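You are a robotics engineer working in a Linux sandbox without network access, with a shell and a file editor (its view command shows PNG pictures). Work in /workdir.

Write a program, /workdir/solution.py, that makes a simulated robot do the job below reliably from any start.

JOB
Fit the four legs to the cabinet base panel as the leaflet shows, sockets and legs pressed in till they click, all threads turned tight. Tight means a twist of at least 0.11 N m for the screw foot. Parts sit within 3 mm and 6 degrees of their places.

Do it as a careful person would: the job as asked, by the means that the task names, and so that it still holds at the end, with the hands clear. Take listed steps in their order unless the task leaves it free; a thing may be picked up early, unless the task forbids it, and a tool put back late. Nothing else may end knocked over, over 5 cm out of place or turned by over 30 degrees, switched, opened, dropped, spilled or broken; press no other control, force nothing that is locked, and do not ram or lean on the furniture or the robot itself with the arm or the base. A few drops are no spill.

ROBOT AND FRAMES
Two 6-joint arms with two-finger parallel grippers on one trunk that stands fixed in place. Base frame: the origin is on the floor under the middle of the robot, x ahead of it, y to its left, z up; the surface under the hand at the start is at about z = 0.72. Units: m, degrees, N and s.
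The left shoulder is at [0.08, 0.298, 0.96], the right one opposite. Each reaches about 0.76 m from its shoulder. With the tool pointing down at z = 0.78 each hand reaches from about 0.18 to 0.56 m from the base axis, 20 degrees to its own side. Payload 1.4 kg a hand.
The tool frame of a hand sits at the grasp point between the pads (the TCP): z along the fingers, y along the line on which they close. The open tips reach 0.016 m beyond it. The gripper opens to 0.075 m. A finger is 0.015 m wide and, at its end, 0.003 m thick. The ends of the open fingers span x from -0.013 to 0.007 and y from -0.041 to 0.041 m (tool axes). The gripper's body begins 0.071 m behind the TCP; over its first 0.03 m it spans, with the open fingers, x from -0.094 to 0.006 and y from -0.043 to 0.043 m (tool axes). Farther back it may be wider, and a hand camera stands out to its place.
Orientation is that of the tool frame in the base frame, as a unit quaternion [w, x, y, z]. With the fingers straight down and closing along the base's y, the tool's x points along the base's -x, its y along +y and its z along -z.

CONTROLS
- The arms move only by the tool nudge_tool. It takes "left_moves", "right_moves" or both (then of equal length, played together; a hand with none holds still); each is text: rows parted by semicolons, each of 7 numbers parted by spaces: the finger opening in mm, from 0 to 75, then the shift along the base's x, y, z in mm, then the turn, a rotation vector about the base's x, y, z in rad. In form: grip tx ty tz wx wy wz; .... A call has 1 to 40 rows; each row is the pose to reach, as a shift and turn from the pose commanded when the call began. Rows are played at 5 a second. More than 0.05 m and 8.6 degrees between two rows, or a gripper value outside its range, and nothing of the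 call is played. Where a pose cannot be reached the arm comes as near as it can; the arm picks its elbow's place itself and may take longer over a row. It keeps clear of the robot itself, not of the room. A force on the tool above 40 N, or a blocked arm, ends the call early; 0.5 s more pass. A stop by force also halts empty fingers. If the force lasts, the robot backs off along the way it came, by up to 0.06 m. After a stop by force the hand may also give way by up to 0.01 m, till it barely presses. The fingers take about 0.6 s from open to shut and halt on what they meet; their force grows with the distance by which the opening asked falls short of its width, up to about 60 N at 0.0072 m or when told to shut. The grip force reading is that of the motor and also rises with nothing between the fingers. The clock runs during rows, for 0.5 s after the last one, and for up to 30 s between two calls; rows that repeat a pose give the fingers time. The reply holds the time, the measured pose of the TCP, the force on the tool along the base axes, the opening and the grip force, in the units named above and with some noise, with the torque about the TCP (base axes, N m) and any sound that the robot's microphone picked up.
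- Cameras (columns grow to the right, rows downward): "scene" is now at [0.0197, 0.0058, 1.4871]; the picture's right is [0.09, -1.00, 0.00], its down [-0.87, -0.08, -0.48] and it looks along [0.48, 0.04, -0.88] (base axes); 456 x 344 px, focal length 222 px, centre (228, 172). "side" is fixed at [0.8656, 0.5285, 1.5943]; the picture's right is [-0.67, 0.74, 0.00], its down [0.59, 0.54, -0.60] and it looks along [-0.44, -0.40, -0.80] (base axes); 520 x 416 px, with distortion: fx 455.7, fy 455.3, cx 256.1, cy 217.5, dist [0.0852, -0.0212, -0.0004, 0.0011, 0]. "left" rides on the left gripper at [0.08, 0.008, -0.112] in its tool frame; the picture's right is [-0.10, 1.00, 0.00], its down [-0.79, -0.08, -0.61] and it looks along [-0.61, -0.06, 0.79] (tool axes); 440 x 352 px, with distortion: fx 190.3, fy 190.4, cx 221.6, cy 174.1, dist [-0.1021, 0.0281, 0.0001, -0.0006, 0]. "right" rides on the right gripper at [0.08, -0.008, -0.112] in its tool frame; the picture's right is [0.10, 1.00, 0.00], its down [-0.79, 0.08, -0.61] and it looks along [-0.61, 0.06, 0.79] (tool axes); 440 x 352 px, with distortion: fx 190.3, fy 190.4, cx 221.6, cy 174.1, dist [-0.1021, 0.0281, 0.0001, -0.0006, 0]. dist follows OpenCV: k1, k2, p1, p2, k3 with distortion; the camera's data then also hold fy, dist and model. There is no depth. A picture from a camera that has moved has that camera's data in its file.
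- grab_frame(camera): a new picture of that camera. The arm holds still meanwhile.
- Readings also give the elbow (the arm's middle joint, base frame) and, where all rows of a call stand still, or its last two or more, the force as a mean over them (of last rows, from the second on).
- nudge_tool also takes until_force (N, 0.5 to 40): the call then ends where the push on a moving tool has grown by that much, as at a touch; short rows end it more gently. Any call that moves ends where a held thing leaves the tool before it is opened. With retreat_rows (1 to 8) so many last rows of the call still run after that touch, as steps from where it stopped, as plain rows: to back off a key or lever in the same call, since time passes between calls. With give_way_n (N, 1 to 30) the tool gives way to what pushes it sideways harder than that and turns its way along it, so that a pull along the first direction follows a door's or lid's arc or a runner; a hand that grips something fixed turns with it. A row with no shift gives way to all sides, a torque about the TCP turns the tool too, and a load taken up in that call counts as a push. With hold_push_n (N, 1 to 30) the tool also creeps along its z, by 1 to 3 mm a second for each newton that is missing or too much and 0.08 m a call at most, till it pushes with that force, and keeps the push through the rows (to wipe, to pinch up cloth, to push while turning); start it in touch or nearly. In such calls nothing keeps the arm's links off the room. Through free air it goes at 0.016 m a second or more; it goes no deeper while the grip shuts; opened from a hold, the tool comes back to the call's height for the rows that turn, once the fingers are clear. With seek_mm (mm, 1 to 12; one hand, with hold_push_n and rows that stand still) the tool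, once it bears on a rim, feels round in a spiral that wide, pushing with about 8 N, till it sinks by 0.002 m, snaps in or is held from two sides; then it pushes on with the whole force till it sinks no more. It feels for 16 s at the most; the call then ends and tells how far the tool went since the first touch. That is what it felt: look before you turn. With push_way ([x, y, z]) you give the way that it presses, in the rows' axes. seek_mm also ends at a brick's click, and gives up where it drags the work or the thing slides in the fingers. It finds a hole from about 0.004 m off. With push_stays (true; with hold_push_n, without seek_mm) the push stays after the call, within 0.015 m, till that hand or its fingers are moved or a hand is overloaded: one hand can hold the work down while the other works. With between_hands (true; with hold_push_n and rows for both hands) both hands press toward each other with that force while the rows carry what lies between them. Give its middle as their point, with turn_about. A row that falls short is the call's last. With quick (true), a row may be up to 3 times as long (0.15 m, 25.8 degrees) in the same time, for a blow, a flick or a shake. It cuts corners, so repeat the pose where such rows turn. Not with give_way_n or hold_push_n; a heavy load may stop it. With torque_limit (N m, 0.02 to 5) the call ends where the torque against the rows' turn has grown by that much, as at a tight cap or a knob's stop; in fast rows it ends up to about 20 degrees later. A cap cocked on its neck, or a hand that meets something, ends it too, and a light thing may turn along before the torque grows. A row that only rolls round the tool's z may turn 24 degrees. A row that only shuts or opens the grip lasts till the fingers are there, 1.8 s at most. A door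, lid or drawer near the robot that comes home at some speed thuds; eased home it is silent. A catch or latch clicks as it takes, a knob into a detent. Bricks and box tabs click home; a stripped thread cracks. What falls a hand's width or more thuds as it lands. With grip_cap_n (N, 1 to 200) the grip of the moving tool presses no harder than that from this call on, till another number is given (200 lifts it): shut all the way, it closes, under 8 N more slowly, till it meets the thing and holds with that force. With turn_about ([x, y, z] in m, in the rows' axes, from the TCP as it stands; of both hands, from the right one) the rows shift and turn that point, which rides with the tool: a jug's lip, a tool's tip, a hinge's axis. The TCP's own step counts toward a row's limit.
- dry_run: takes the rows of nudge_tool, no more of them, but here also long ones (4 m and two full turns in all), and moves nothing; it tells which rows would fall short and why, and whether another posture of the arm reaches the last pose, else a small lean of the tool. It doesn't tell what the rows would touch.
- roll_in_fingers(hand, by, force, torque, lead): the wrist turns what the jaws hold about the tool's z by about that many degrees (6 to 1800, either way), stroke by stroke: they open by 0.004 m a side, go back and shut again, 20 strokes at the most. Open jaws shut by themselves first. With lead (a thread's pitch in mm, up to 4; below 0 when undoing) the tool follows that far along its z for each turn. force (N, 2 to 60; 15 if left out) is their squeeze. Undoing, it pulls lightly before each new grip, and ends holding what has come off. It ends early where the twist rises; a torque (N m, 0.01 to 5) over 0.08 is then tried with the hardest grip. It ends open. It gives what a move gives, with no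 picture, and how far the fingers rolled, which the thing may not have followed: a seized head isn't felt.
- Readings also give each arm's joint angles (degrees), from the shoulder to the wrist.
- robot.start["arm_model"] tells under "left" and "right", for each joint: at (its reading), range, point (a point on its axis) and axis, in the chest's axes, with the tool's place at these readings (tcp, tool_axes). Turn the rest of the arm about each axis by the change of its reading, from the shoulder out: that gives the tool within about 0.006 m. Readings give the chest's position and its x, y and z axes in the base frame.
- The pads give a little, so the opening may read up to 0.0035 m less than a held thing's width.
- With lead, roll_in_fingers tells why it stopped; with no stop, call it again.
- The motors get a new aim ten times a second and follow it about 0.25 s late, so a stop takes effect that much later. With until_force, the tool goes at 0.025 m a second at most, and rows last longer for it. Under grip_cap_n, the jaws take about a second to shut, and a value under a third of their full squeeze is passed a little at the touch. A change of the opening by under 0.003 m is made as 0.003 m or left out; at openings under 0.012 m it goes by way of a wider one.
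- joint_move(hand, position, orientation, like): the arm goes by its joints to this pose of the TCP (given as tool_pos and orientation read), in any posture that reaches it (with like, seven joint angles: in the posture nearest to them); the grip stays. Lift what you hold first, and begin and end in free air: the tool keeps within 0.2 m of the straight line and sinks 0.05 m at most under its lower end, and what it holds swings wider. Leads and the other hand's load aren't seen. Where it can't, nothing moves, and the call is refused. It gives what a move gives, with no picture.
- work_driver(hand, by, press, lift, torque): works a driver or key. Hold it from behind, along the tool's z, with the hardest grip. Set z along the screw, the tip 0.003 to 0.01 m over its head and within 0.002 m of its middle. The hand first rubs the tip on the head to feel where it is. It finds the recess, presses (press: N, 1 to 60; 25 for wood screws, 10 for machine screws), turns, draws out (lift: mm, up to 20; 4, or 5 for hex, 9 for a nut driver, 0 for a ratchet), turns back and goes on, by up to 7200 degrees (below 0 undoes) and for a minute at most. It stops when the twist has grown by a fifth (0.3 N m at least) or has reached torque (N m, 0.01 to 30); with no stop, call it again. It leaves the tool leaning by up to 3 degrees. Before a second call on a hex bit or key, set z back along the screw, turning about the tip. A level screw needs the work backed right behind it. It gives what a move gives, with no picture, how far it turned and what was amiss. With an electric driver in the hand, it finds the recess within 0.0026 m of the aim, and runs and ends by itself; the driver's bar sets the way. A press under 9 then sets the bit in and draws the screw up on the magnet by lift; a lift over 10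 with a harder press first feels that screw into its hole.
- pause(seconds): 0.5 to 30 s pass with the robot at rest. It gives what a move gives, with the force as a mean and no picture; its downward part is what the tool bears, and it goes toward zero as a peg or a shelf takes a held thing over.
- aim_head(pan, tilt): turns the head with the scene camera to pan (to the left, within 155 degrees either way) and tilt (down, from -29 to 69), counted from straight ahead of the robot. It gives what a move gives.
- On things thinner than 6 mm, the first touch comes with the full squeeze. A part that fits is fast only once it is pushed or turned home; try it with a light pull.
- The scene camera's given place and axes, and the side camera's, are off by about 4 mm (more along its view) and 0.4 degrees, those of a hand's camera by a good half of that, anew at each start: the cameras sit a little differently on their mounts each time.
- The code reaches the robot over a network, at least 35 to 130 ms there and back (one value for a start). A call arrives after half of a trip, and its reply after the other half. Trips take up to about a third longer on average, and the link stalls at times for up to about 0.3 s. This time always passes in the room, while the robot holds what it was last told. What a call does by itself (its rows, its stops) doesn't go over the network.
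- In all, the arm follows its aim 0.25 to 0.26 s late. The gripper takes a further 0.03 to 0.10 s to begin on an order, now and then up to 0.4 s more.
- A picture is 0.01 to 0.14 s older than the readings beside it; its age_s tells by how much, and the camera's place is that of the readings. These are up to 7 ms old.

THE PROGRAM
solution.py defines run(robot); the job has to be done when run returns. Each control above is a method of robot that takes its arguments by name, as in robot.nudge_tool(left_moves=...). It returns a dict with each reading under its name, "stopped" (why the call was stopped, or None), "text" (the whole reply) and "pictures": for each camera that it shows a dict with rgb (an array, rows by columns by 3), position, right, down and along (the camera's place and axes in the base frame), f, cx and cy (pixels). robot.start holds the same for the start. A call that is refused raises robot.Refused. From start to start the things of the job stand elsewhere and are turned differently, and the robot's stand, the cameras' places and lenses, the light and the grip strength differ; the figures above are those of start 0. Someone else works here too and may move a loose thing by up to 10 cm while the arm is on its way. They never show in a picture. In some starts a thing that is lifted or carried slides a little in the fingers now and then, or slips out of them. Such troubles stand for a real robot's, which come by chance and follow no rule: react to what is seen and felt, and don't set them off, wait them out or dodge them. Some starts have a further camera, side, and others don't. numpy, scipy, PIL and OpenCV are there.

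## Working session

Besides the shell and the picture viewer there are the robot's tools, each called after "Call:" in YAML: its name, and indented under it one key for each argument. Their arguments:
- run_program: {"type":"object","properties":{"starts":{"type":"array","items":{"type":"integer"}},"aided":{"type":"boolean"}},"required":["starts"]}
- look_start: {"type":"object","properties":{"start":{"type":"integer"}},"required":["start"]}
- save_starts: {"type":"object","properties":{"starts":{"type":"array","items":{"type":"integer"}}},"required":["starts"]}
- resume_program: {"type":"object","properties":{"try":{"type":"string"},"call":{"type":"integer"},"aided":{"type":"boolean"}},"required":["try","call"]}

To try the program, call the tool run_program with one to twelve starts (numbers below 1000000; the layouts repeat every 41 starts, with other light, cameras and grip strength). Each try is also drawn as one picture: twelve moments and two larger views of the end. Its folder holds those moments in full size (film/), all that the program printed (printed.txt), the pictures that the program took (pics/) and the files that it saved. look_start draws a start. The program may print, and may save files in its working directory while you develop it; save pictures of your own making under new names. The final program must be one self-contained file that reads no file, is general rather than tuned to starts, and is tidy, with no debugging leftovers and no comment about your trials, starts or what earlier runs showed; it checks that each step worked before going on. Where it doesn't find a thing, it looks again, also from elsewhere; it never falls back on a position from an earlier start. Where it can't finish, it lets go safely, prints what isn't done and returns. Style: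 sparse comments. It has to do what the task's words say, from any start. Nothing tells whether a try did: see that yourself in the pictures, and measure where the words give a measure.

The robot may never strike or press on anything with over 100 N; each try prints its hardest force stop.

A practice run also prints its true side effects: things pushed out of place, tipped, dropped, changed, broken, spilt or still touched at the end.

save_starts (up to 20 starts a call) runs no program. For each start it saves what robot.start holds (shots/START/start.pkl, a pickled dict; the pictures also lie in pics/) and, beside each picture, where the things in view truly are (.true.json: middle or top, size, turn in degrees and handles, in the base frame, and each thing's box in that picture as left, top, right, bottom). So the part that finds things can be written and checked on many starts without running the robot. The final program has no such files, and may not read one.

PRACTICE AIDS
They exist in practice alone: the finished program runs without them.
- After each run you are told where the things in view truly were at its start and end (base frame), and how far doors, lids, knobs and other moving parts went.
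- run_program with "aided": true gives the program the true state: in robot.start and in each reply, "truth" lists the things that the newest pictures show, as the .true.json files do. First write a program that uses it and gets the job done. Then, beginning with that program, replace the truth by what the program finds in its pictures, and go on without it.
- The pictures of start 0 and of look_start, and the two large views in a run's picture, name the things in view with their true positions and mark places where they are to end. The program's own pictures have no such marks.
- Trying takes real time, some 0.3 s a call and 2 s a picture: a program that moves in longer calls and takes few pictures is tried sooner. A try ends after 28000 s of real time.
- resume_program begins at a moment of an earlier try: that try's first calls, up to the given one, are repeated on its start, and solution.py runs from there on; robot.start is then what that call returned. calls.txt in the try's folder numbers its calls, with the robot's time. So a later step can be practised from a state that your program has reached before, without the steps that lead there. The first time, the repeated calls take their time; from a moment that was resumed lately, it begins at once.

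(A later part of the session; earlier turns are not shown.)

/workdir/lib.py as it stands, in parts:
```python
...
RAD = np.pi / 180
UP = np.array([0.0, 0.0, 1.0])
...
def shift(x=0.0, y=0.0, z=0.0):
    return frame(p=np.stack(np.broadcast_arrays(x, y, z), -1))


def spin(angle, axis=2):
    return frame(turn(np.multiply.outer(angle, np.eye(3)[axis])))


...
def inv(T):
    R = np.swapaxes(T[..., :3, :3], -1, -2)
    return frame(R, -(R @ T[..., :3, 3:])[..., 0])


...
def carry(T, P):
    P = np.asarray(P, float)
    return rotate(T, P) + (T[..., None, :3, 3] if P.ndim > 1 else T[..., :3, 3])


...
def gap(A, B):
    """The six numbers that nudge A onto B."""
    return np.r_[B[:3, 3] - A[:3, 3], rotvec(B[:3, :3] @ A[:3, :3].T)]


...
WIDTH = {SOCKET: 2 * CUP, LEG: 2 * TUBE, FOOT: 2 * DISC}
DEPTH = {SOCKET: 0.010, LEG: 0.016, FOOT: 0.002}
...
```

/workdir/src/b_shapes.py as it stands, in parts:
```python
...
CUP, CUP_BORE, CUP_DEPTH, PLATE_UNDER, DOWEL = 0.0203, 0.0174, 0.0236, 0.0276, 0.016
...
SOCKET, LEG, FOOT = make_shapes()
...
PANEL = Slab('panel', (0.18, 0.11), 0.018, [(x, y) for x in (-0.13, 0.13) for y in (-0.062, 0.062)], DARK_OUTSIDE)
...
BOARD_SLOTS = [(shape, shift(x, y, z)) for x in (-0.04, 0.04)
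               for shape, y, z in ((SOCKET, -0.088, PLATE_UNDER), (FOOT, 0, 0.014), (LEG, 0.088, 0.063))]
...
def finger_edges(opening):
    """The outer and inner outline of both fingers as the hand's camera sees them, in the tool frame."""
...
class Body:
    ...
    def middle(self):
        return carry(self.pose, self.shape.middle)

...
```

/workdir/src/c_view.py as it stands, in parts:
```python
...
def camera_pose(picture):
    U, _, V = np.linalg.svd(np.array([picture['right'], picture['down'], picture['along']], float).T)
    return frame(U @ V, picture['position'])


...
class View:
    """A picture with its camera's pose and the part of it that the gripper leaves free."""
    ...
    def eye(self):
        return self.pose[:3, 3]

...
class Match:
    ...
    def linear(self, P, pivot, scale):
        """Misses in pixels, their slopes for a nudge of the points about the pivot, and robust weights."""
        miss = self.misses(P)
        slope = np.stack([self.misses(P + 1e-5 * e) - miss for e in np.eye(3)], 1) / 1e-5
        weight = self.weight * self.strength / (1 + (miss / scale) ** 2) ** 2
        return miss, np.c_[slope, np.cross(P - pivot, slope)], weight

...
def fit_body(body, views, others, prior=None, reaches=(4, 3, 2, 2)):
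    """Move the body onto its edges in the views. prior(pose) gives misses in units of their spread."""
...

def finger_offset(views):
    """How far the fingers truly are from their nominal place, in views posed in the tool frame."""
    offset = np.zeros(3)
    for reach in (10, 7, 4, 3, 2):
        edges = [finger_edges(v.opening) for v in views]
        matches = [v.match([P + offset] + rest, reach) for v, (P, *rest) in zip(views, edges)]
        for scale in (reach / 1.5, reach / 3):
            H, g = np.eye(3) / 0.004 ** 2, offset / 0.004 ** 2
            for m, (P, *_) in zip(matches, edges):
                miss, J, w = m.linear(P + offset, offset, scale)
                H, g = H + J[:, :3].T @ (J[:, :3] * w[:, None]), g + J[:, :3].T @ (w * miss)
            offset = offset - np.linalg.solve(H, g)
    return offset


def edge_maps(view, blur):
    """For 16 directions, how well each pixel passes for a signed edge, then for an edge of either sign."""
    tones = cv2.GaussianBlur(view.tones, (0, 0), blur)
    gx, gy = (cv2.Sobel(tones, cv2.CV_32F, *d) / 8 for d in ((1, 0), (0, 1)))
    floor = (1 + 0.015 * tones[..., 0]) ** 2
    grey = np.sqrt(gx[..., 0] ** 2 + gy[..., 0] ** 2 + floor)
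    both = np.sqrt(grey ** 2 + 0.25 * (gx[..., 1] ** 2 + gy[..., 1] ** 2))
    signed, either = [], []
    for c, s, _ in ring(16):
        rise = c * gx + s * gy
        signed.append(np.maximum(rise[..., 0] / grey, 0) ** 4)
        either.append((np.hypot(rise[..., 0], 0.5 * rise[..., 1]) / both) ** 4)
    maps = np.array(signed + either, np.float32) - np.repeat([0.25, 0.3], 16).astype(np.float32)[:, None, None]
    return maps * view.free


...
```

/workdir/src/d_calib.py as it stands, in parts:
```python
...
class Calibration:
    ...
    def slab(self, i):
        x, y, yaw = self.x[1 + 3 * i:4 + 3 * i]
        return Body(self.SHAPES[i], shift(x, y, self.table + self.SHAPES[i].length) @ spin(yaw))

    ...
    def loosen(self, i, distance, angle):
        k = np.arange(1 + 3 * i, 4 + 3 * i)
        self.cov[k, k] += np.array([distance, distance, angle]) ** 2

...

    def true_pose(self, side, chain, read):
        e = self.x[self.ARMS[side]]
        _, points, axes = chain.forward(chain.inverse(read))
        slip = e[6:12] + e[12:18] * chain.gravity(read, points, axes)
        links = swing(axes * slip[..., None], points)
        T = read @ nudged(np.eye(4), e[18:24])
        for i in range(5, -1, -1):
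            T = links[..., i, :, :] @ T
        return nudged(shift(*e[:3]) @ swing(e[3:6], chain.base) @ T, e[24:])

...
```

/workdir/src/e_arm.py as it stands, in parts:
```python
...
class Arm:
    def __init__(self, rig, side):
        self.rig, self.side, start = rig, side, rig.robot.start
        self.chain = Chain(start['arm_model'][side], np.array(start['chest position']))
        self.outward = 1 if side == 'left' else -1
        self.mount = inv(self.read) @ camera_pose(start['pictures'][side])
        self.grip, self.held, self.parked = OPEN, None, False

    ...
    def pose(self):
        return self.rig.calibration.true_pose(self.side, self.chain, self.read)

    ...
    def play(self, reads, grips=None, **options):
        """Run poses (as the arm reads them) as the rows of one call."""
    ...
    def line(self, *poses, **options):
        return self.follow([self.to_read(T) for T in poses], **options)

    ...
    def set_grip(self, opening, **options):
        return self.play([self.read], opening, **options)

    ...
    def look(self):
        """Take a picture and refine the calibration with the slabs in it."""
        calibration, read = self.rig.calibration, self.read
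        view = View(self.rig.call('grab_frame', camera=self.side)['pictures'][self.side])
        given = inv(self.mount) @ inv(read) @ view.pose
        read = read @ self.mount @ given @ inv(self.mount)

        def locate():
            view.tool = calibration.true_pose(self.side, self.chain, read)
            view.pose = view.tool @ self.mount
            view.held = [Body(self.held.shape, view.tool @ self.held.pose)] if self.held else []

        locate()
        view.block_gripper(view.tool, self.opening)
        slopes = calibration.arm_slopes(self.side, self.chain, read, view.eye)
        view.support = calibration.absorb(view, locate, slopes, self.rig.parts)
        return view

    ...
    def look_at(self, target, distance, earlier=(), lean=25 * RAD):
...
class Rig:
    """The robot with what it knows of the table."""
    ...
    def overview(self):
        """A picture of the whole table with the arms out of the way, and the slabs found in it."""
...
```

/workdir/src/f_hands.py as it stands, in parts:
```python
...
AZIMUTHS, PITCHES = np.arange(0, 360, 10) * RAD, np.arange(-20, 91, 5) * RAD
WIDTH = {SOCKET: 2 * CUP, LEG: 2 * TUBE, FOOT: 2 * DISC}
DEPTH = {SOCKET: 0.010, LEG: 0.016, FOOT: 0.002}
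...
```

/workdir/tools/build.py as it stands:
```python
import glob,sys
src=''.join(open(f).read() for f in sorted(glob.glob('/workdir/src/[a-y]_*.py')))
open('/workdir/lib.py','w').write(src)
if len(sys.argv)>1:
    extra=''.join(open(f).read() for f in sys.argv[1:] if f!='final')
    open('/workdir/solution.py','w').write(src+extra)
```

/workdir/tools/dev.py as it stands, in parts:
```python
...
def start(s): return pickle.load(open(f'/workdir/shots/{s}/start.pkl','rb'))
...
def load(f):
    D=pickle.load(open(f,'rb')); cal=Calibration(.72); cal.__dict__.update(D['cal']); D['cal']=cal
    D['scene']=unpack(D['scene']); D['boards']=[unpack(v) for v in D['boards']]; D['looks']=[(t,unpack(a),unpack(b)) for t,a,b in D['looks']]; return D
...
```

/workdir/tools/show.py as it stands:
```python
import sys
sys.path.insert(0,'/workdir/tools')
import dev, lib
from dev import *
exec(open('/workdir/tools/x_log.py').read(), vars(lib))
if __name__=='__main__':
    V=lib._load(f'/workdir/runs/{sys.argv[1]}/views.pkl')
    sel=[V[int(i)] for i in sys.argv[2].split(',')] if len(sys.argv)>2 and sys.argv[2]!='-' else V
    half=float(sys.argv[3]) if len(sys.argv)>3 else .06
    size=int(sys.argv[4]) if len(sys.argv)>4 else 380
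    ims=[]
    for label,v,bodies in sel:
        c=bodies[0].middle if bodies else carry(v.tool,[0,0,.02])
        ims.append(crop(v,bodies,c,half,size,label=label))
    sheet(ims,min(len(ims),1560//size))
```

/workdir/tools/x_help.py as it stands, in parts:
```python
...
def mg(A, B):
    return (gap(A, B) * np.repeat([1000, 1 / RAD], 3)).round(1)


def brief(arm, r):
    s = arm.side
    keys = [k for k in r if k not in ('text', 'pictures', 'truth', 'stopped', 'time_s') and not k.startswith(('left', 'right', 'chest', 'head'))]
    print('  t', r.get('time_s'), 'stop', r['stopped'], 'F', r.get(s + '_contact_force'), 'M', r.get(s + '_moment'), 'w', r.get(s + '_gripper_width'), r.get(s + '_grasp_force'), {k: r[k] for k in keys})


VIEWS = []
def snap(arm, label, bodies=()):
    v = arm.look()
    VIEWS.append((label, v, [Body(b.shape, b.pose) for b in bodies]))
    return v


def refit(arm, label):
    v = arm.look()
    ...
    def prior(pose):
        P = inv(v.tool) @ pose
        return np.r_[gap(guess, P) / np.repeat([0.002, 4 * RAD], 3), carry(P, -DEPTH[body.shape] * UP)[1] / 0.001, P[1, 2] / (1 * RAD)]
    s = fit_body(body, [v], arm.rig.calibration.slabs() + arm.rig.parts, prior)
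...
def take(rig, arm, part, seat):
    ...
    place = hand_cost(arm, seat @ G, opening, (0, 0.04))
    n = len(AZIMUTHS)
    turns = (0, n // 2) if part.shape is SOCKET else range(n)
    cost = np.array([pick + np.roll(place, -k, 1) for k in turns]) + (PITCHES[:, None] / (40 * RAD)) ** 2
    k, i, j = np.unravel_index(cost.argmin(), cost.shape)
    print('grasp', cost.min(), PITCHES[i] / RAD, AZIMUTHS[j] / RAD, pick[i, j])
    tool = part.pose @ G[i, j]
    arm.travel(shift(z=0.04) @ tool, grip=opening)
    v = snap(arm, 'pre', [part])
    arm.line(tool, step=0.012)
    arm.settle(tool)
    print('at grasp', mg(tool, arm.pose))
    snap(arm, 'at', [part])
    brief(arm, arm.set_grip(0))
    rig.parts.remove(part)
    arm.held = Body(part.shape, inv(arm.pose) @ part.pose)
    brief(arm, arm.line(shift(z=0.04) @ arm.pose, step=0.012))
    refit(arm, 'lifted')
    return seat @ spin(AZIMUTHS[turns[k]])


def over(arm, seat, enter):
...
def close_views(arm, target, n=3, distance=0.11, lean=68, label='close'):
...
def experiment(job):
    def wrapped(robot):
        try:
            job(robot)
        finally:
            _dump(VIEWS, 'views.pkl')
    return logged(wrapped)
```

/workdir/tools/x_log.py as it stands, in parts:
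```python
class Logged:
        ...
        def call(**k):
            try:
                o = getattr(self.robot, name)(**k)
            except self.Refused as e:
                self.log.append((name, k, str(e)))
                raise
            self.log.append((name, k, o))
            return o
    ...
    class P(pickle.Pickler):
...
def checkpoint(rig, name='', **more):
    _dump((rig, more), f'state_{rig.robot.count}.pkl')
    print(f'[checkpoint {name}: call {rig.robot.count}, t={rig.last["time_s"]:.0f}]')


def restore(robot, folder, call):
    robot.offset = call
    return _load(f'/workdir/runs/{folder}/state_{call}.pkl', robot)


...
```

```bash
cd /workdir; python3 - <<'E'
s=open('src/c_view.py').read()
a=s.index('def finger_offset'); b=s.index('def edge_maps')
s=s[:a]+'''def true_mount(picture, mount, opening):
    """The camera's pose in the tool frame, corrected by where it sees the fingers."""
    view, (P, *rest) = View(picture), finger_edges(opening)
    view.pose, offset = mount, np.zeros(3)
    for reach in (10, 7, 4, 3, 2):
        match = view.match([P + offset] + rest, reach)
        for scale in (reach / 1.5, reach / 3):
            miss, J, w = match.linear(P + offset, offset, scale)
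            J = J[:, :3]
            offset -= np.linalg.solve(J.T @ (J * w[:, None]) + np.eye(3) / 0.004 ** 2, J.T @ (w * miss) + offset / 0.004 ** 2)
    return shift(*-offset) @ mount


'''+s[b:]
open('src/c_view.py','w').write(s)
s=open('src/e_arm.py').read()
s=s.replace("""        self.mount = inv(self.read) @ camera_pose(start['pictures'][side])
""","""        self.given_mount = inv(self.read) @ camera_pose(start['pictures'][side])
        self.mount = true_mount(start['pictures'][side], self.given_mount, self.opening)
""")
s=s.replace("""        calibration, read = self.rig.calibration, self.read
        view = View(self.rig.call('grab_frame', camera=self.side)['pictures'][self.side])
        given = inv(self.mount) @ inv(read) @ view.pose
        read = read @ self.mount @ given @ inv(self.mount)
""","""        calibration = self.rig.calibration
        view = View(self.rig.call('grab_frame', camera=self.side)['pictures'][self.side])
        read = view.pose @ inv(self.given_mount)
""")
open('src/e_arm.py','w').write(s)
s=open('src/d_calib.py').read()
s=s.replace('''    def true_pose(self''','''    def jolt(self, side, times=2):
        """Allow for the arm having been bent by a load."""
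        k = np.arange(self.ARMS[side].stop - 6, self.ARMS[side].stop)
        self.cov[k, k] += (times * self.REST) ** 2

    def true_pose(self''')
open('src/d_calib.py','w').write(s)
s=open('tools/x_help.py').read()
s=s.replace("""        return np.r_[gap(guess, P) / np.repeat([0.002, 4 * RAD], 3), carry(P, -DEPTH[body.shape] * UP)[1] / 0.001, P[1, 2] / (1 * RAD)]""",
"""        return np.r_[gap(guess, P) / np.repeat([0.0015, 3 * RAD], 3), carry(P, -DEPTH[body.shape] * UP)[1] / 0.0005, P[1, 2] / (1 * RAD)]""")
s=s.replace("""    v = snap(arm, 'pre', [part])
""","""    v = arm.look()
    p0 = part.pose
    print('support', fit_body(part, [a, b, v], others), mg(p0, part.pose))
    VIEWS.append(('pre', v, [Body(part.shape, part.pose)]))
    tool = part.pose @ G[i, j]
""")
s=s.replace("""    brief(arm, arm.line(shift(z=0.04) @ arm.pose, step=0.012))
""","""    print('in hand', mg(inv(G[i, j]), arm.held.pose))
    brief(arm, arm.line(shift(z=0.04) @ arm.pose, step=0.012))
    for k_ in (1, 2):
        cal.loosen(k_, 0.002, 1 * RAD)
""")
s+='''

def seek(arm, seat, force=30, wide=4):
    r = arm.play([arm.read] * 3, hold_push_n=force, seek_mm=wide, push_way=[0, 0, -1])
    brief(arm, r)
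    print('miss', mg(seat, arm.pose @ arm.held.pose))
    arm.rig.calibration.jolt(arm.side)
    arm.rig.calibration.loosen(0, 0.001, 0.3 * RAD)
    return r


def let_go(arm, pose):
    brief(arm, arm.play([shift(z=0.001) @ arm.read] * 2))
    shape = arm.held.shape
    brief(arm, arm.set_grip(WIDTH[shape] + 0.016))
    arm.held = None
    part = Body(shape, pose)
    arm.rig.parts.append(part)
    arm.line(shift(z=0.05) @ arm.pose, step=0.012)
    arm.rig.calibration.jolt(arm.side)
    return part


def truths(rig, name):
    t = rig.robot.log[-1][2]['truth']
    t = t['things'] if isinstance(t, dict) else t
    print([(x['centre'], x['yaw'], x['tilt'], x['foot_top_z']) for x in t if name in x['name']])
'''
open('tools/x_help.py','w').write(s)
E
cat > tools/x_exp.py <<'E'


def job(robot):
    rig = Rig(robot)
    rig.overview()
    cal = rig.calibration
    arm = rig.arms[0]
    arm.look_at(carry(cal.slab(1).pose, [0, -0.08, 0]), 0.3)
    board = cal.slab(1).pose
    rig.parts = [Body(s, board @ T) for s, T in BOARD_SLOTS]
    rig.parts.append(Body(SOCKET, shift(0.409, 0.262, 0.758) @ spin(123 * RAD)))
    rig.parts.append(Body(SOCKET, shift(0.449, -0.081, 0.776) @ spin(128 * RAD)))
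    sockets = [p for p in rig.parts[:6] if p.shape is SOCKET]
    rig.parts.remove(min(sockets, key=lambda p: p.middle[0]))
    part = max(sockets, key=lambda p: p.middle[0])
    k = min(range(4), key=lambda k: np.linalg.norm(carry(cal.slab(0).pose, PANEL.seats[k])[:2] - [0.45, 0.2]))
    seat = cal.slab(0).pose @ shift(*PANEL.seats[k] + PLATE_UNDER * UP)
    local = inv(cal.slab(0).pose) @ take(rig, arm, part, seat)
    over(arm, cal.slab(0).pose @ local, 0.010)
    seek(arm, cal.slab(0).pose @ local)
    refit(arm, 'pressed')
    print('miss', mg(cal.slab(0).pose @ local, arm.pose @ arm.held.pose))
    let_go(arm, cal.slab(0).pose @ local)
    checkpoint(rig, 'socket in', local=local)
    part = min([p for p in rig.parts if p.shape is LEG], key=lambda p: p.middle[0])
    local = inv(cal.slab(0).pose) @ take(rig, arm, part, cal.slab(0).pose @ local @ shift(z=0.063))
    over(arm, cal.slab(0).pose @ local, 0.022)
    checkpoint(rig, 'leg over', local=local)
    seek(arm, cal.slab(0).pose @ local)
    refit(arm, 'pressed')
    print('miss', mg(cal.slab(0).pose @ local, arm.pose @ arm.held.pose))
    truths(rig, 'cabinet leg')
    checkpoint(rig, 'leg pressed', local=local)
    part = let_go(arm, cal.slab(0).pose @ local)
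    checkpoint(rig, 'leg in', local=local)
    close_views(arm, part.middle + 0.01 * UP, 3, 0.14)
    close_views(arm, part.pose[:3, 3], 1, 0.15, 15)


run = experiment(job)
E
python3 tools/build.py tools/x_log.py tools/x_help.py tools/x_exp.py; python3 -c "import solution"
```

```text
(no output)
```

Call:
run_program:
  starts: [0]
  aided: true

```text
start 0: the program ran to its end; ended at 130 s after 67 calls; force stops 0; side effects: none; picture: runs/009_start0/film.png
truly, at the start (base frame, m): cabinet base panel middle [0.54, 0.05, 0.729], turned -90.0 degrees; leg socket middle [0.409, 0.262, 0.739], turned 123.0 degrees; leg socket middle [0.555, 0.307, 0.756], turned 0.0 degrees; leg socket middle [0.59, -0.205, 0.756], turned 177.0 degrees; leg socket middle [0.449, -0.081, 0.757], turned 128.0 degrees; cabinet leg middle [0.475, 0.483, 0.767], turned 0.0 degrees; cabinet leg middle [0.555, 0.483, 0.767], turned 0.0 degrees; cabinet leg middle [0.581, -0.381, 0.767], turned 177.0 degrees; cabinet leg middle [0.501, -0.377, 0.767], turned 177.0 degrees; screw foot middle [0.475, 0.395, 0.744], turned 0.0 degrees; screw foot middle [0.555, 0.395, 0.744], turned 0.0 degrees; screw foot middle [0.586, -0.293, 0.744], turned 177.0 degrees; screw foot middle [0.506, -0.289, 0.744], turned 177.0 degrees; pine parts board middle [0.515, 0.395, 0.733], turned 0.0 degrees; brown parts board middle [0.546, -0.291, 0.733], turned 177.0 degrees
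truly, at the end (base frame, m): cabinet base panel middle [0.54, 0.05, 0.729], turned -90.0 degrees; leg socket middle [0.409, 0.262, 0.739], turned 123.0 degrees; leg socket middle [0.478, 0.18, 0.748], turned -90.0 degrees; leg socket middle [0.59, -0.205, 0.756], turned 177.0 degrees; leg socket middle [0.449, -0.081, 0.757], turned 128.0 degrees; cabinet leg middle [0.479, 0.18, 0.788], turned -84.0 degrees; cabinet leg middle [0.555, 0.483, 0.767], turned 0.0 degrees; cabinet leg middle [0.581, -0.381, 0.767], turned 177.0 degrees; cabinet leg middle [0.501, -0.377, 0.767], turned 177.0 degrees; screw foot middle [0.475, 0.395, 0.744], turned 0.0 degrees; screw foot middle [0.555, 0.395, 0.744], turned 0.0 degrees; screw foot middle [0.586, -0.293, 0.744], turned 177.0 degrees; screw foot middle [0.506, -0.289, 0.744], turned 177.0 degrees; pine parts board middle [0.515, 0.395, 0.733], turned 0.0 degrees; cabinet leaflet middle [0.781, -0.022, 0.853], turned -88.0 degrees
, 1: array([25., 28.])}
miss [-0.3 -0.1 13.1 -0.1 -0.2  0.1]
  t 58.6 stop None F [3.1, -2.3, 9.0] M [-0.02, 0.05, -0.07] w 0.0448 60.0 {'the left tool went since the first touch': [-0.0004, 0.0001, -0.0003]}
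miss [-0.7  1.  -1.2 -0.3 -1.2  1. ]
pressed in hand change [-0.   0.  -0.1  0.  -0.1 -0.2] support [71. 93.] {0: array([96., 97.]), 1: array([27., 28.])}
miss [-0.8 -1.2  0.1 -0.5 -1.2  0.9]
  t 59.7 stop None F [2.3, -1.5, 7.7] M [0.05, 0.09, -0.03] w 0.0448 60.2 {}
  t 60.6 stop None F [-1.9, -0.6, 3.5] M [0.05, 0.06, 0.04] w 0.0567 0.0 {}
[checkpoint socket in: call 32, t=62]
support [129.77 155.69] [ 4.4 -0.9 -0.2  1.1  0.5  1.6]
grasp 0.0625 10.0 40.0 0.0
support [193.02 238.22] [ 0.1 -0.  -0.2 -0.9 -0.1 -3.8]
at grasp [-0.3 -0.3  0.4 -0.   0.   0.4]
  t 77.0 stop None F [0.2, -0.1, -0.6] M [0.01, -0.02, -0.02] w 0.0311 59.8 {}
in hand [-1.  -0.1  0.1  0.1 -0.2  0.2]
  t 78.3 stop None F [-0.6, -1.1, -1.8] M [0.01, -0.05, -0.03] w 0.0311 59.9 {}
lifted in hand change [-1.1 -0.3  1.5 -0.  -0.1  0. ] support [57. 76.] {1: array([82., 92.])}
hover in hand change [-0.4  0.3  0.7  0.3  0.3 -0.1] support [63. 76.] {0: array([146., 154.]), 1: array([55., 59.]), 2: array([12., 12.])}
near in hand change [-0.  -0.1  0.  -0.  -0.   0. ] support [61. 76.] {0: array([127., 135.]), 1: array([53., 59.])}
miss [ 0.4  0.8 24.6  0.1  0.2  0.1]
[checkpoint leg over: call 52, t=86]
  t 105.0 stop None F [-4.7, 0.4, 8.7] M [0.01, -0.11, -0.03] w 0.0311 60.5 {'the left tool went since the first touch': [-0.0005, -0.0006, -0.0003]}
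miss [-0.2  0.  -3.1 -0.3 -1.  -0.7]
pressed in hand change [ 0.4  0.1 -0.4 -0.2  0.8  0. ] support [39. 52.] {0: array([113., 119.]), 1: array([47., 53.])}
miss [-0.5 -2.1 -0.9  0.4 -0.9 -0.8]
[([0.477, 0.18, 0.788], -89.0, 2, [0.744, 0.831]), ([0.555, 0.483, 0.767], 0.0, 0, [0.725, 0.81]), ([0.581, -0.381, 0.767], 177.0, 0, [0.725, 0.81]), ([0.501, -0.377, 0.767], 177.0, 0, [0.725, 0.81])]
[checkpoint leg pressed: call 54, t=105]
  t 106.1 stop None F [-2.9, -0.4, 7.9] M [0.02, -0.12, -0.05] w 0.0311 59.8 {}
  t 107.0 stop None F [3.1, -0.5, -1.0] M [0.0, 0.01, 0.04] w 0.0479 0.1 {}
[checkpoint leg in: call 57, t=109]
view lean 67.67871894490482 {0: array([119., 124.]), 1: array([50., 54.]), 2: array([ 44., 102.])}
view lean 66.81426995440371 {0: array([75., 79.]), 1: array([53., 56.])}
view lean 70.34498524250537 {0: array([103., 108.]), 2: array([ 43., 119.])}
view lean 15.111579014247914 {0: array([101., 105.]), 1: array([48., 50.])}
```

```bash
cd /workdir; sed -i 's/WIDTH = {SOCKET: 2 \* CUP,/WIDTH = {SOCKET: 0.046,/' src/f_hands.py
cat > tools/x_exp.py <<'E'


def job(robot):
    rig, more = restore(robot, '009_start0', 54)
    local, cal, arm = more['local'], rig.calibration, rig.arms[0]
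    for f in (12, 16, 20, 25, 30):
        brief(arm, arm.play([arm.read] * 10, hold_push_n=f, push_way=[0, 0, -1]))
        print(f, 'miss', mg(cal.slab(0).pose @ local, arm.pose @ arm.held.pose))
    cal.jolt('left')
    refit(arm, 'pressed')
    print('miss', mg(cal.slab(0).pose @ local, arm.pose @ arm.held.pose))
    truths(rig, 'cabinet leg')
    part = let_go(arm, cal.slab(0).pose @ local)
    a = arm.look_at(part.pose[:3, 3], 0.18)
    b = arm.look_at(part.pose[:3, 3], 0.18, [a], 50 * RAD)
    p0 = part.pose
    print(fit_body(part, [a, b], [p for p in rig.parts if p is not part]), mg(p0, part.pose))
    VIEWS.extend([('leg', v, [part]) for v in (a, b)])
    truths(rig, 'cabinet leg')
    truths(rig, 'socket')
    local = inv(cal.slab(0).pose) @ shift(*part.pose[:3, 3]) @ shift(z=0.012)
    checkpoint(rig, 'leg in', local=local)
    global PITCHES
    PITCHES = np.array([0.0])
    part = min([p for p in rig.parts if p.shape is FOOT], key=lambda p: p.middle[0])
    local = inv(cal.slab(0).pose) @ take(rig, arm, part, cal.slab(0).pose @ local)
    over(arm, cal.slab(0).pose @ local, 0.022)
    checkpoint(rig, 'foot over', local=local)
    brief(arm, arm.play([arm.read] * 15, hold_push_n=4, push_way=[0, 0, -1]))
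    print('miss', mg(cal.slab(0).pose @ local, arm.pose @ arm.held.pose))
    cal.jolt('left')
    refit(arm, 'touch')
    print('miss', mg(cal.slab(0).pose @ local, arm.pose @ arm.held.pose))
    truths(rig, 'foot')
    checkpoint(rig, 'foot on', local=local)


run = experiment(job)
E
python3 tools/build.py tools/x_log.py tools/x_help.py tools/x_exp.py; python3 -c "import solution"; head -c 1800 runs/009_start0/printed.txt
```

```text
support [211.88 289.83] [ 3.5 -0.6 -1.8  0.3 -1.   0.8]
grasp 0.0942226369936989 10.0 0.0 0.03172263699369889
support [310.57 419.88] [ 0.8  0.   0.5 -0.2  1.4 -0.3]
at grasp [-0.3  0.   0.2 -0.3  0.2  0.2]
  t 33.2 stop None F [3.3, -0.3, 0.1] M [0.0, 0.0, 0.01] w 0.0448 59.9 {}
in hand [-1.6  0.2 -0.6 -0.1 -0.2  0.3]
  t 34.6 stop None F [-0.3, 0.5, -0.9] M [0.0, -0.02, 0.0] w 0.0448 60.0 {}
lifted in hand change [-1.  -0.4 -0.2 -0.1 -0.6 -0.2] support [69. 93.] {0: array([ 99., 103.]), 1: array([60., 71.])}
hover in hand change [ 0.  -0.1 -0.1  0.   0.1  0.2] support [71. 94.] {0: array([116., 120.]), 1: array([26., 28.])}
near in hand change [ 0.1  0.  -0.  -0.1  0.1 -0.1] support [67. 93.] {0: array([101., 103.]), 1: array([25., 28.])}
miss [-0.3 -0.1 13.1 -0.1 -0.2  0.1]
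  t 58.6 stop None F [3.1, -2.3, 9.0] M [-0.02, 0.05, -0.07] w 0.0448 60.0 {'the left tool went since the first touch': [-0.0004, 0.0001, -0.0003]}
miss [-0.7  1.  -1.2 -0.3 -1.2  1. ]
pressed in hand change [-0.   0.  -0.1  0.  -0.1 -0.2] support [71. 93.] {0: array([96., 97.]), 1: array([27., 28.])}
miss [-0.8 -1.2  0.1 -0.5 -1.2  0.9]
  t 59.7 stop None F [2.3, -1.5, 7.7] M [0.05, 0.09, -0.03] w 0.0448 60.2 {}
  t 60.6 stop None F [-1.9, -0.6, 3.5] M [0.05, 0.06, 0.04] w 0.0567 0.0 {}
[checkpoint socket in: call 32, t=62]
support [129.77 155.69] [ 4.4 -0.9 -0.2  1.1  0.5  1.6]
grasp 0.0625 10.0 40.0 0.0
support [193.02 238.22] [ 0.1 -0.  -0.2 -0.9 -0.1 -3.8]
at grasp [-0.3 -0.3  0.4 -0.   0.   0.4]
  t 77.0 stop None F [0.2, -0.1, -0.6] M [0.01, -0.02, -0.02] w 0.0311 59.8 {}
in hand [-1.  -0.1  0.1  0.1 -0.2  0.2]
  t 78.3 stop None F [-0.6, -1.1, -1.8] M [0.01, -0.05, -0.03] w 0.0311 59.9 {}
lifted in hand change [-1.1 -0.3  1.5 -0.  -0.1  0. ] support [57. 76.] {1: array([82., 92.])}
hover i
```

Call:
resume_program:
  try: "runs/009_start0"
  call: 54
  aided: true

```text
start 0: the program ran to its end; ended at 151 s after 38 calls; force stops 0; side effects: leg foot0 is still touched; picture: runs/010_start0/film.png
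truly, at the start (base frame, m): cabinet base panel middle [0.54, 0.05, 0.729], turned -90.0 degrees; leg socket middle [0.409, 0.262, 0.739], turned 123.0 degrees; leg socket middle [0.555, 0.307, 0.756], turned 0.0 degrees; leg socket middle [0.59, -0.205, 0.756], turned 177.0 degrees; leg socket middle [0.449, -0.081, 0.757], turned 128.0 degrees; cabinet leg middle [0.475, 0.483, 0.767], turned 0.0 degrees; cabinet leg middle [0.555, 0.483, 0.767], turned 0.0 degrees; cabinet leg middle [0.581, -0.381, 0.767], turned 177.0 degrees; cabinet leg middle [0.501, -0.377, 0.767], turned 177.0 degrees; screw foot middle [0.475, 0.395, 0.744], turned 0.0 degrees; screw foot middle [0.555, 0.395, 0.744], turned 0.0 degrees; screw foot middle [0.586, -0.293, 0.744], turned 177.0 degrees; screw foot middle [0.506, -0.289, 0.744], turned 177.0 degrees; pine parts board middle [0.515, 0.395, 0.733], turned 0.0 degrees; brown parts board middle [0.546, -0.291, 0.733], turned 177.0 degrees
truly, at the end (base frame, m): cabinet base panel middle [0.54, 0.05, 0.729], turned -90.0 degrees; leg socket middle [0.409, 0.262, 0.739], turned 123.0 degrees; leg socket middle [0.477, 0.18, 0.747], turned -90.0 degrees; leg socket middle [0.59, -0.205, 0.756], turned 177.0 degrees; leg socket middle [0.449, -0.081, 0.757], turned 128.0 degrees; cabinet leg middle [0.478, 0.18, 0.786], turned -88.0 degrees; cabinet leg middle [0.555, 0.483, 0.767], turned 0.0 degrees; cabinet leg middle [0.581, -0.381, 0.767], turned 177.0 degrees; cabinet leg middle [0.501, -0.377, 0.767], turned 177.0 degrees; screw foot middle [0.478, 0.18, 0.834], turned -80.0 degrees; screw foot middle [0.555, 0.395, 0.744], turned 0.0 degrees; screw foot middle [0.586, -0.293, 0.744], turned 177.0 degrees; screw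 foot middle [0.506, -0.289, 0.744], turned 177.0 degrees; pine parts board middle [0.515, 0.395, 0.733], turned 0.0 degrees; cabinet leaflet middle [0.781, -0.022, 0.853], turned -88.0 degrees
 59.9 {}
30 miss [ -3.8  -1.1 -10.7   0.4  -0.2  -0.3]
pressed in hand change [-0.4  0.2 -0.4  0.6  1.9 -0.1] support [38. 51.] {0: array([110., 119.]), 1: array([46., 52.])}
miss [ 1.2 -2.6 -3.5  1.   0.5 -0.4]
[([0.477, 0.18, 0.786], -88.0, 0, [0.743, 0.828]), ([0.555, 0.483, 0.767], 0.0, 0, [0.725, 0.81]), ([0.581, -0.381, 0.767], 177.0, 0, [0.725, 0.81]), ([0.501, -0.377, 0.767], 177.0, 0, [0.725, 0.81])]
  t 119.1 stop None F [-0.6, 0.2, 28.2] M [-0.22, -0.05, -0.18] w 0.0311 60.1 {}
  t 120.0 stop None F [-1.2, 0.7, 2.6] M [0.03, 0.08, -0.06] w 0.0483 0.1 {}
[136.49 162.38] [ 0.6 -0.1 -1.3 -0.   0.9 -8.7]
[([0.477, 0.18, 0.786], -88.0, 0, [0.743, 0.828]), ([0.555, 0.483, 0.767], 0.0, 0, [0.725, 0.81]), ([0.581, -0.381, 0.767], 177.0, 0, [0.725, 0.81]), ([0.501, -0.377, 0.767], 177.0, 0, [0.725, 0.81])]
[([0.409, 0.262, 0.739], 123.0, 0, [0.72, 0.758]), ([0.477, 0.18, 0.747], -90.0, 0, [0.728, 0.766]), ([0.59, -0.205, 0.756], 177.0, 0, [0.737, 0.775]), ([0.449, -0.081, 0.757], 128.0, 0, [0.738, 0.776])]
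[checkpoint leg in: call 67, t=125]
support [134.51 147.67] [ 3.8 -1.2 -1.3  0.6  0.7  0.2]
grasp 0.48017674725599724 0.0 320.0 0.30625281347649475
support [197.23 221.96] [ 0.   0.   0.  -0.3  0.2 -0.2]
at grasp [-0.1  0.1  0.2  0.1 -0.  -0.2]
  t 138.1 stop None F [3.0, 1.5, 4.0] M [-0.06, 0.04, 0.02] w 0.0455 59.3 {}
in hand [ 0.1 -1.  -0.   0.6  0.  -0.3]
  t 139.4 stop None F [-0.3, -0.3, -1.4] M [0.07, -0.01, 0.01] w 0.0455 59.9 {}
lifted in hand change [-0.6  0.9  0.6 -0.4 -0.1 -1.3] support [39. 50.] {0: array([69., 80.]), 1: array([71., 90.]), 2: array([45., 50.])}
hover in hand change [-0.1 -0.1  0.3 -0.1 -0.7 -0.4] support [38. 50.] {0: array([143., 149.]), 1: array([47., 50.]), 2: array([ 76., 100.])}
near in hand change [ 0.  -0.   0.1  0.  -0.5 -0.1] support [43. 51.] {0: array([145., 151.]), 1: array([47., 51.]), 2: array([ 76., 101.])}
miss [-0.6 -0.5 24.2 -0.  -0.2 -0.1]
[checkpoint foot over: call 90, t=148]
  t 151.2 stop None F [3.4, -1.2, 4.6] M [-0.12, 0.07, -0.03] w 0.0455 59.7 {}
miss [-1.7 -0.4  8.8 -0.1 -0.1 -0.1]
touch in hand change [ 0.  -0.   0.1 -0.  -0.4  0.1] support [43. 51.] {0: array([142., 148.]), 1: array([45., 50.]), 2: array([ 75., 103.])}
miss [-2.  -1.5  9.3 -0.5  0.  -0.4]
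[([0.478, 0.18, 0.834], -80.0, 0, [0.817, 0.851]), ([0.555, 0.395, 0.744], 0.0, 0, [0.727, 0.761]), ([0.586, -0.293, 0.744], 177.0, 0, [0.727, 0.761]), ([0.506, -0.289, 0.744], 177.0, 0, [0.727, 0.761])]
[checkpoint foot on: call 92, t=151]
```

```bash
cd /workdir; head -11 runs/010_start0/printed.txt; python3 tools/show.py 010_start0 - 0.06 380; cp v/a.png v/b.png; python3 tools/show.py 009_start0 16,17,18,19 0.06 390
```

```text
  t 107.6 stop None F [-1.6, 0.5, 14.1] M [-0.01, -0.07, -0.07] w 0.0311 60.0 {'heard': 'snap'}
12 miss [-1.1 -1.5 -2.8  0.4 -1.1 -0.2]
  t 110.3 stop None F [-2.7, 0.2, 18.7] M [-0.11, -0.06, -0.13] w 0.0311 59.6 {'heard': 'snap'}
16 miss [-0.3 -2.8 -4.1  0.3 -0.9 -0.5]
  t 112.8 stop None F [-1.7, 1.4, 21.8] M [-0.14, -0.01, -0.13] w 0.0311 59.9 {}
20 miss [-0.5 -2.8 -4.5  0.3 -0.9 -0.5]
  t 115.4 stop None F [-2.2, 1.1, 24.8] M [-0.13, -0.12, -0.13] w 0.0311 60.1 {}
25 miss [-0.6 -2.6 -5.3  0.2 -0.9 -0.5]
  t 118.0 stop None F [1.1, 0.2, 28.4] M [-0.26, 0.21, -0.2] w 0.0311 59.9 {}
30 miss [ -3.8  -1.1 -10.7   0.4  -0.2  -0.3]
pressed in hand change [-0.4  0.2 -0.4  0.6  1.9 -0.1] support [38. 51.] {0: array([110., 119.]), 1: array([46., 52.])}
```

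View /workdir/v/b.png

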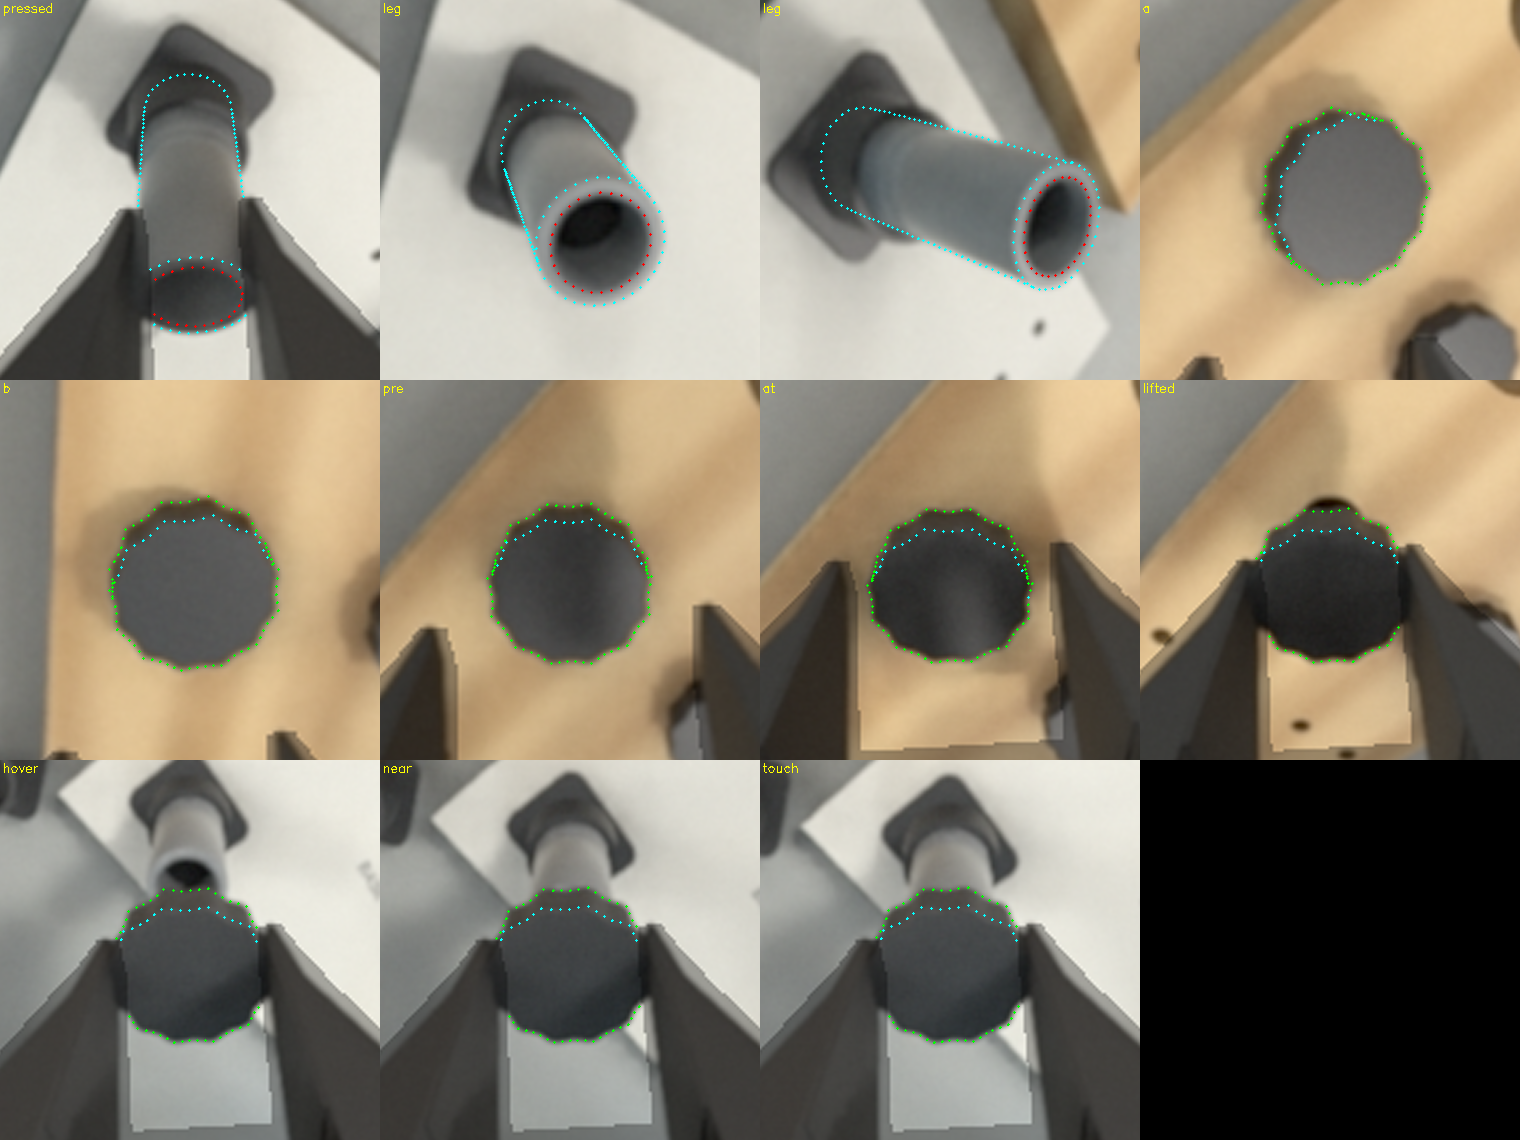

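View /workdir/v/a.png

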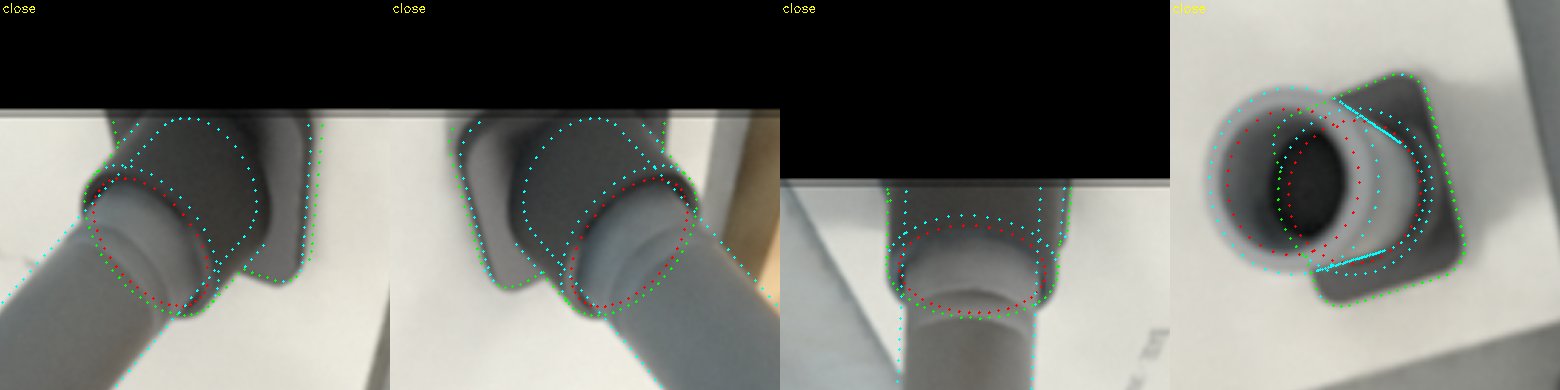

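```bash
cd /workdir; cat >> tools/x_help.py <<'E'


def foot_truth(rig, arm, near):
    r = rig.call('grab_frame', camera=arm.side)
    t = r['truth']
    t = t['things'] if isinstance(t, dict) else t
    print('   truth', [(x['name'][-4:], x['centre'], x['yaw'], x['tilt']) for x in t if np.linalg.norm(np.array(x['centre'][:2]) - near[:2]) < 0.03 or 'panel' in x['name']])
E
cat > tools/x_exp.py <<'E'


def job(robot):
    rig, more = restore(robot, '010_start0', 92)
    local, cal, arm = more['local'], rig.calibration, rig.arms[0]
    seat = cal.slab(0).pose @ local
    for k in range(7):
        r = rig.call('roll_in_fingers', hand='left', by=360, force=15, torque=0.15, lead=2)
        print([l for l in r['text'].split('\n') if not l.startswith(('right', 'chest', 'head', 'left_j', 'left_e', 'left_o'))])
        foot_truth(rig, arm, seat[:3, 3])
        if r['stopped']:
            checkpoint(rig, 'stopped', local=local)
            break


run = experiment(job)
E
python3 tools/build.py tools/x_log.py tools/x_help.py tools/x_exp.py; python3 -c "import solution"
```

```text
(no output)
```

Call:
resume_program:
  try: "runs/010_start0"
  call: 92
  aided: true

```text
start 0: the program ran to its end; ended at 178 s after 2 calls; force stops 0; side effects: leg foot0 is still touched; picture: runs/011_start0/film.png
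truly, at the start (base frame, m): cabinet base panel middle [0.54, 0.05, 0.729], turned -90.0 degrees; leg socket middle [0.409, 0.262, 0.739], turned 123.0 degrees; leg socket middle [0.555, 0.307, 0.756], turned 0.0 degrees; leg socket middle [0.59, -0.205, 0.756], turned 177.0 degrees; leg socket middle [0.449, -0.081, 0.757], turned 128.0 degrees; cabinet leg middle [0.475, 0.483, 0.767], turned 0.0 degrees; cabinet leg middle [0.555, 0.483, 0.767], turned 0.0 degrees; cabinet leg middle [0.581, -0.381, 0.767], turned 177.0 degrees; cabinet leg middle [0.501, -0.377, 0.767], turned 177.0 degrees; screw foot middle [0.475, 0.395, 0.744], turned 0.0 degrees; screw foot middle [0.555, 0.395, 0.744], turned 0.0 degrees; screw foot middle [0.586, -0.293, 0.744], turned 177.0 degrees; screw foot middle [0.506, -0.289, 0.744], turned 177.0 degrees; pine parts board middle [0.515, 0.395, 0.733], turned 0.0 degrees; brown parts board middle [0.546, -0.291, 0.733], turned 177.0 degrees
truly, at the end (base frame, m): cabinet base panel middle [0.54, 0.05, 0.729], turned -90.0 degrees; leg socket middle [0.409, 0.262, 0.739], turned 123.0 degrees; leg socket middle [0.477, 0.18, 0.747], turned -90.0 degrees; leg socket middle [0.59, -0.205, 0.756], turned 177.0 degrees; leg socket middle [0.449, -0.081, 0.757], turned 128.0 degrees; cabinet leg middle [0.477, 0.18, 0.786], turned -88.0 degrees; cabinet leg middle [0.555, 0.483, 0.767], turned 0.0 degrees; cabinet leg middle [0.581, -0.381, 0.767], turned 177.0 degrees; cabinet leg middle [0.501, -0.377, 0.767], turned 177.0 degrees; screw foot middle [0.477, 0.18, 0.835], turned -80.0 degrees; screw foot middle [0.555, 0.395, 0.744], turned 0.0 degrees; screw foot middle [0.586, -0.293, 0.744], turned 177.0 degrees; screw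 foot middle [0.506, -0.289, 0.744], turned 177.0 degrees; pine parts board middle [0.515, 0.395, 0.733], turned 0.0 degrees; cabinet leaflet middle [0.781, -0.022, 0.853], turned -88.0 degrees
['time_s: 178.3', 'left_tool_pos: [0.4737, 0.1838, 0.8499]', 'left_contact_force: [0.0, 1.7, 0.6]', 'left_moment: [-0.08, 0.0, -0.01]', 'left_gripper_width: 0.0465', 'left_grasp_force: 11.7', 'fingers rolled: 3.0', 'strokes: 3', 'stopped: the arm has no room for the strokes']
   truth [('anel', [0.54, 0.05, 0.729], -90.0, 0), ('cket', [0.477, 0.18, 0.747], -90.0, 0), (' leg', [0.477, 0.18, 0.786], -88.0, 0), ('foot', [0.477, 0.18, 0.835], -80.0, 0)]
[checkpoint stopped: call 94, t=178]
```

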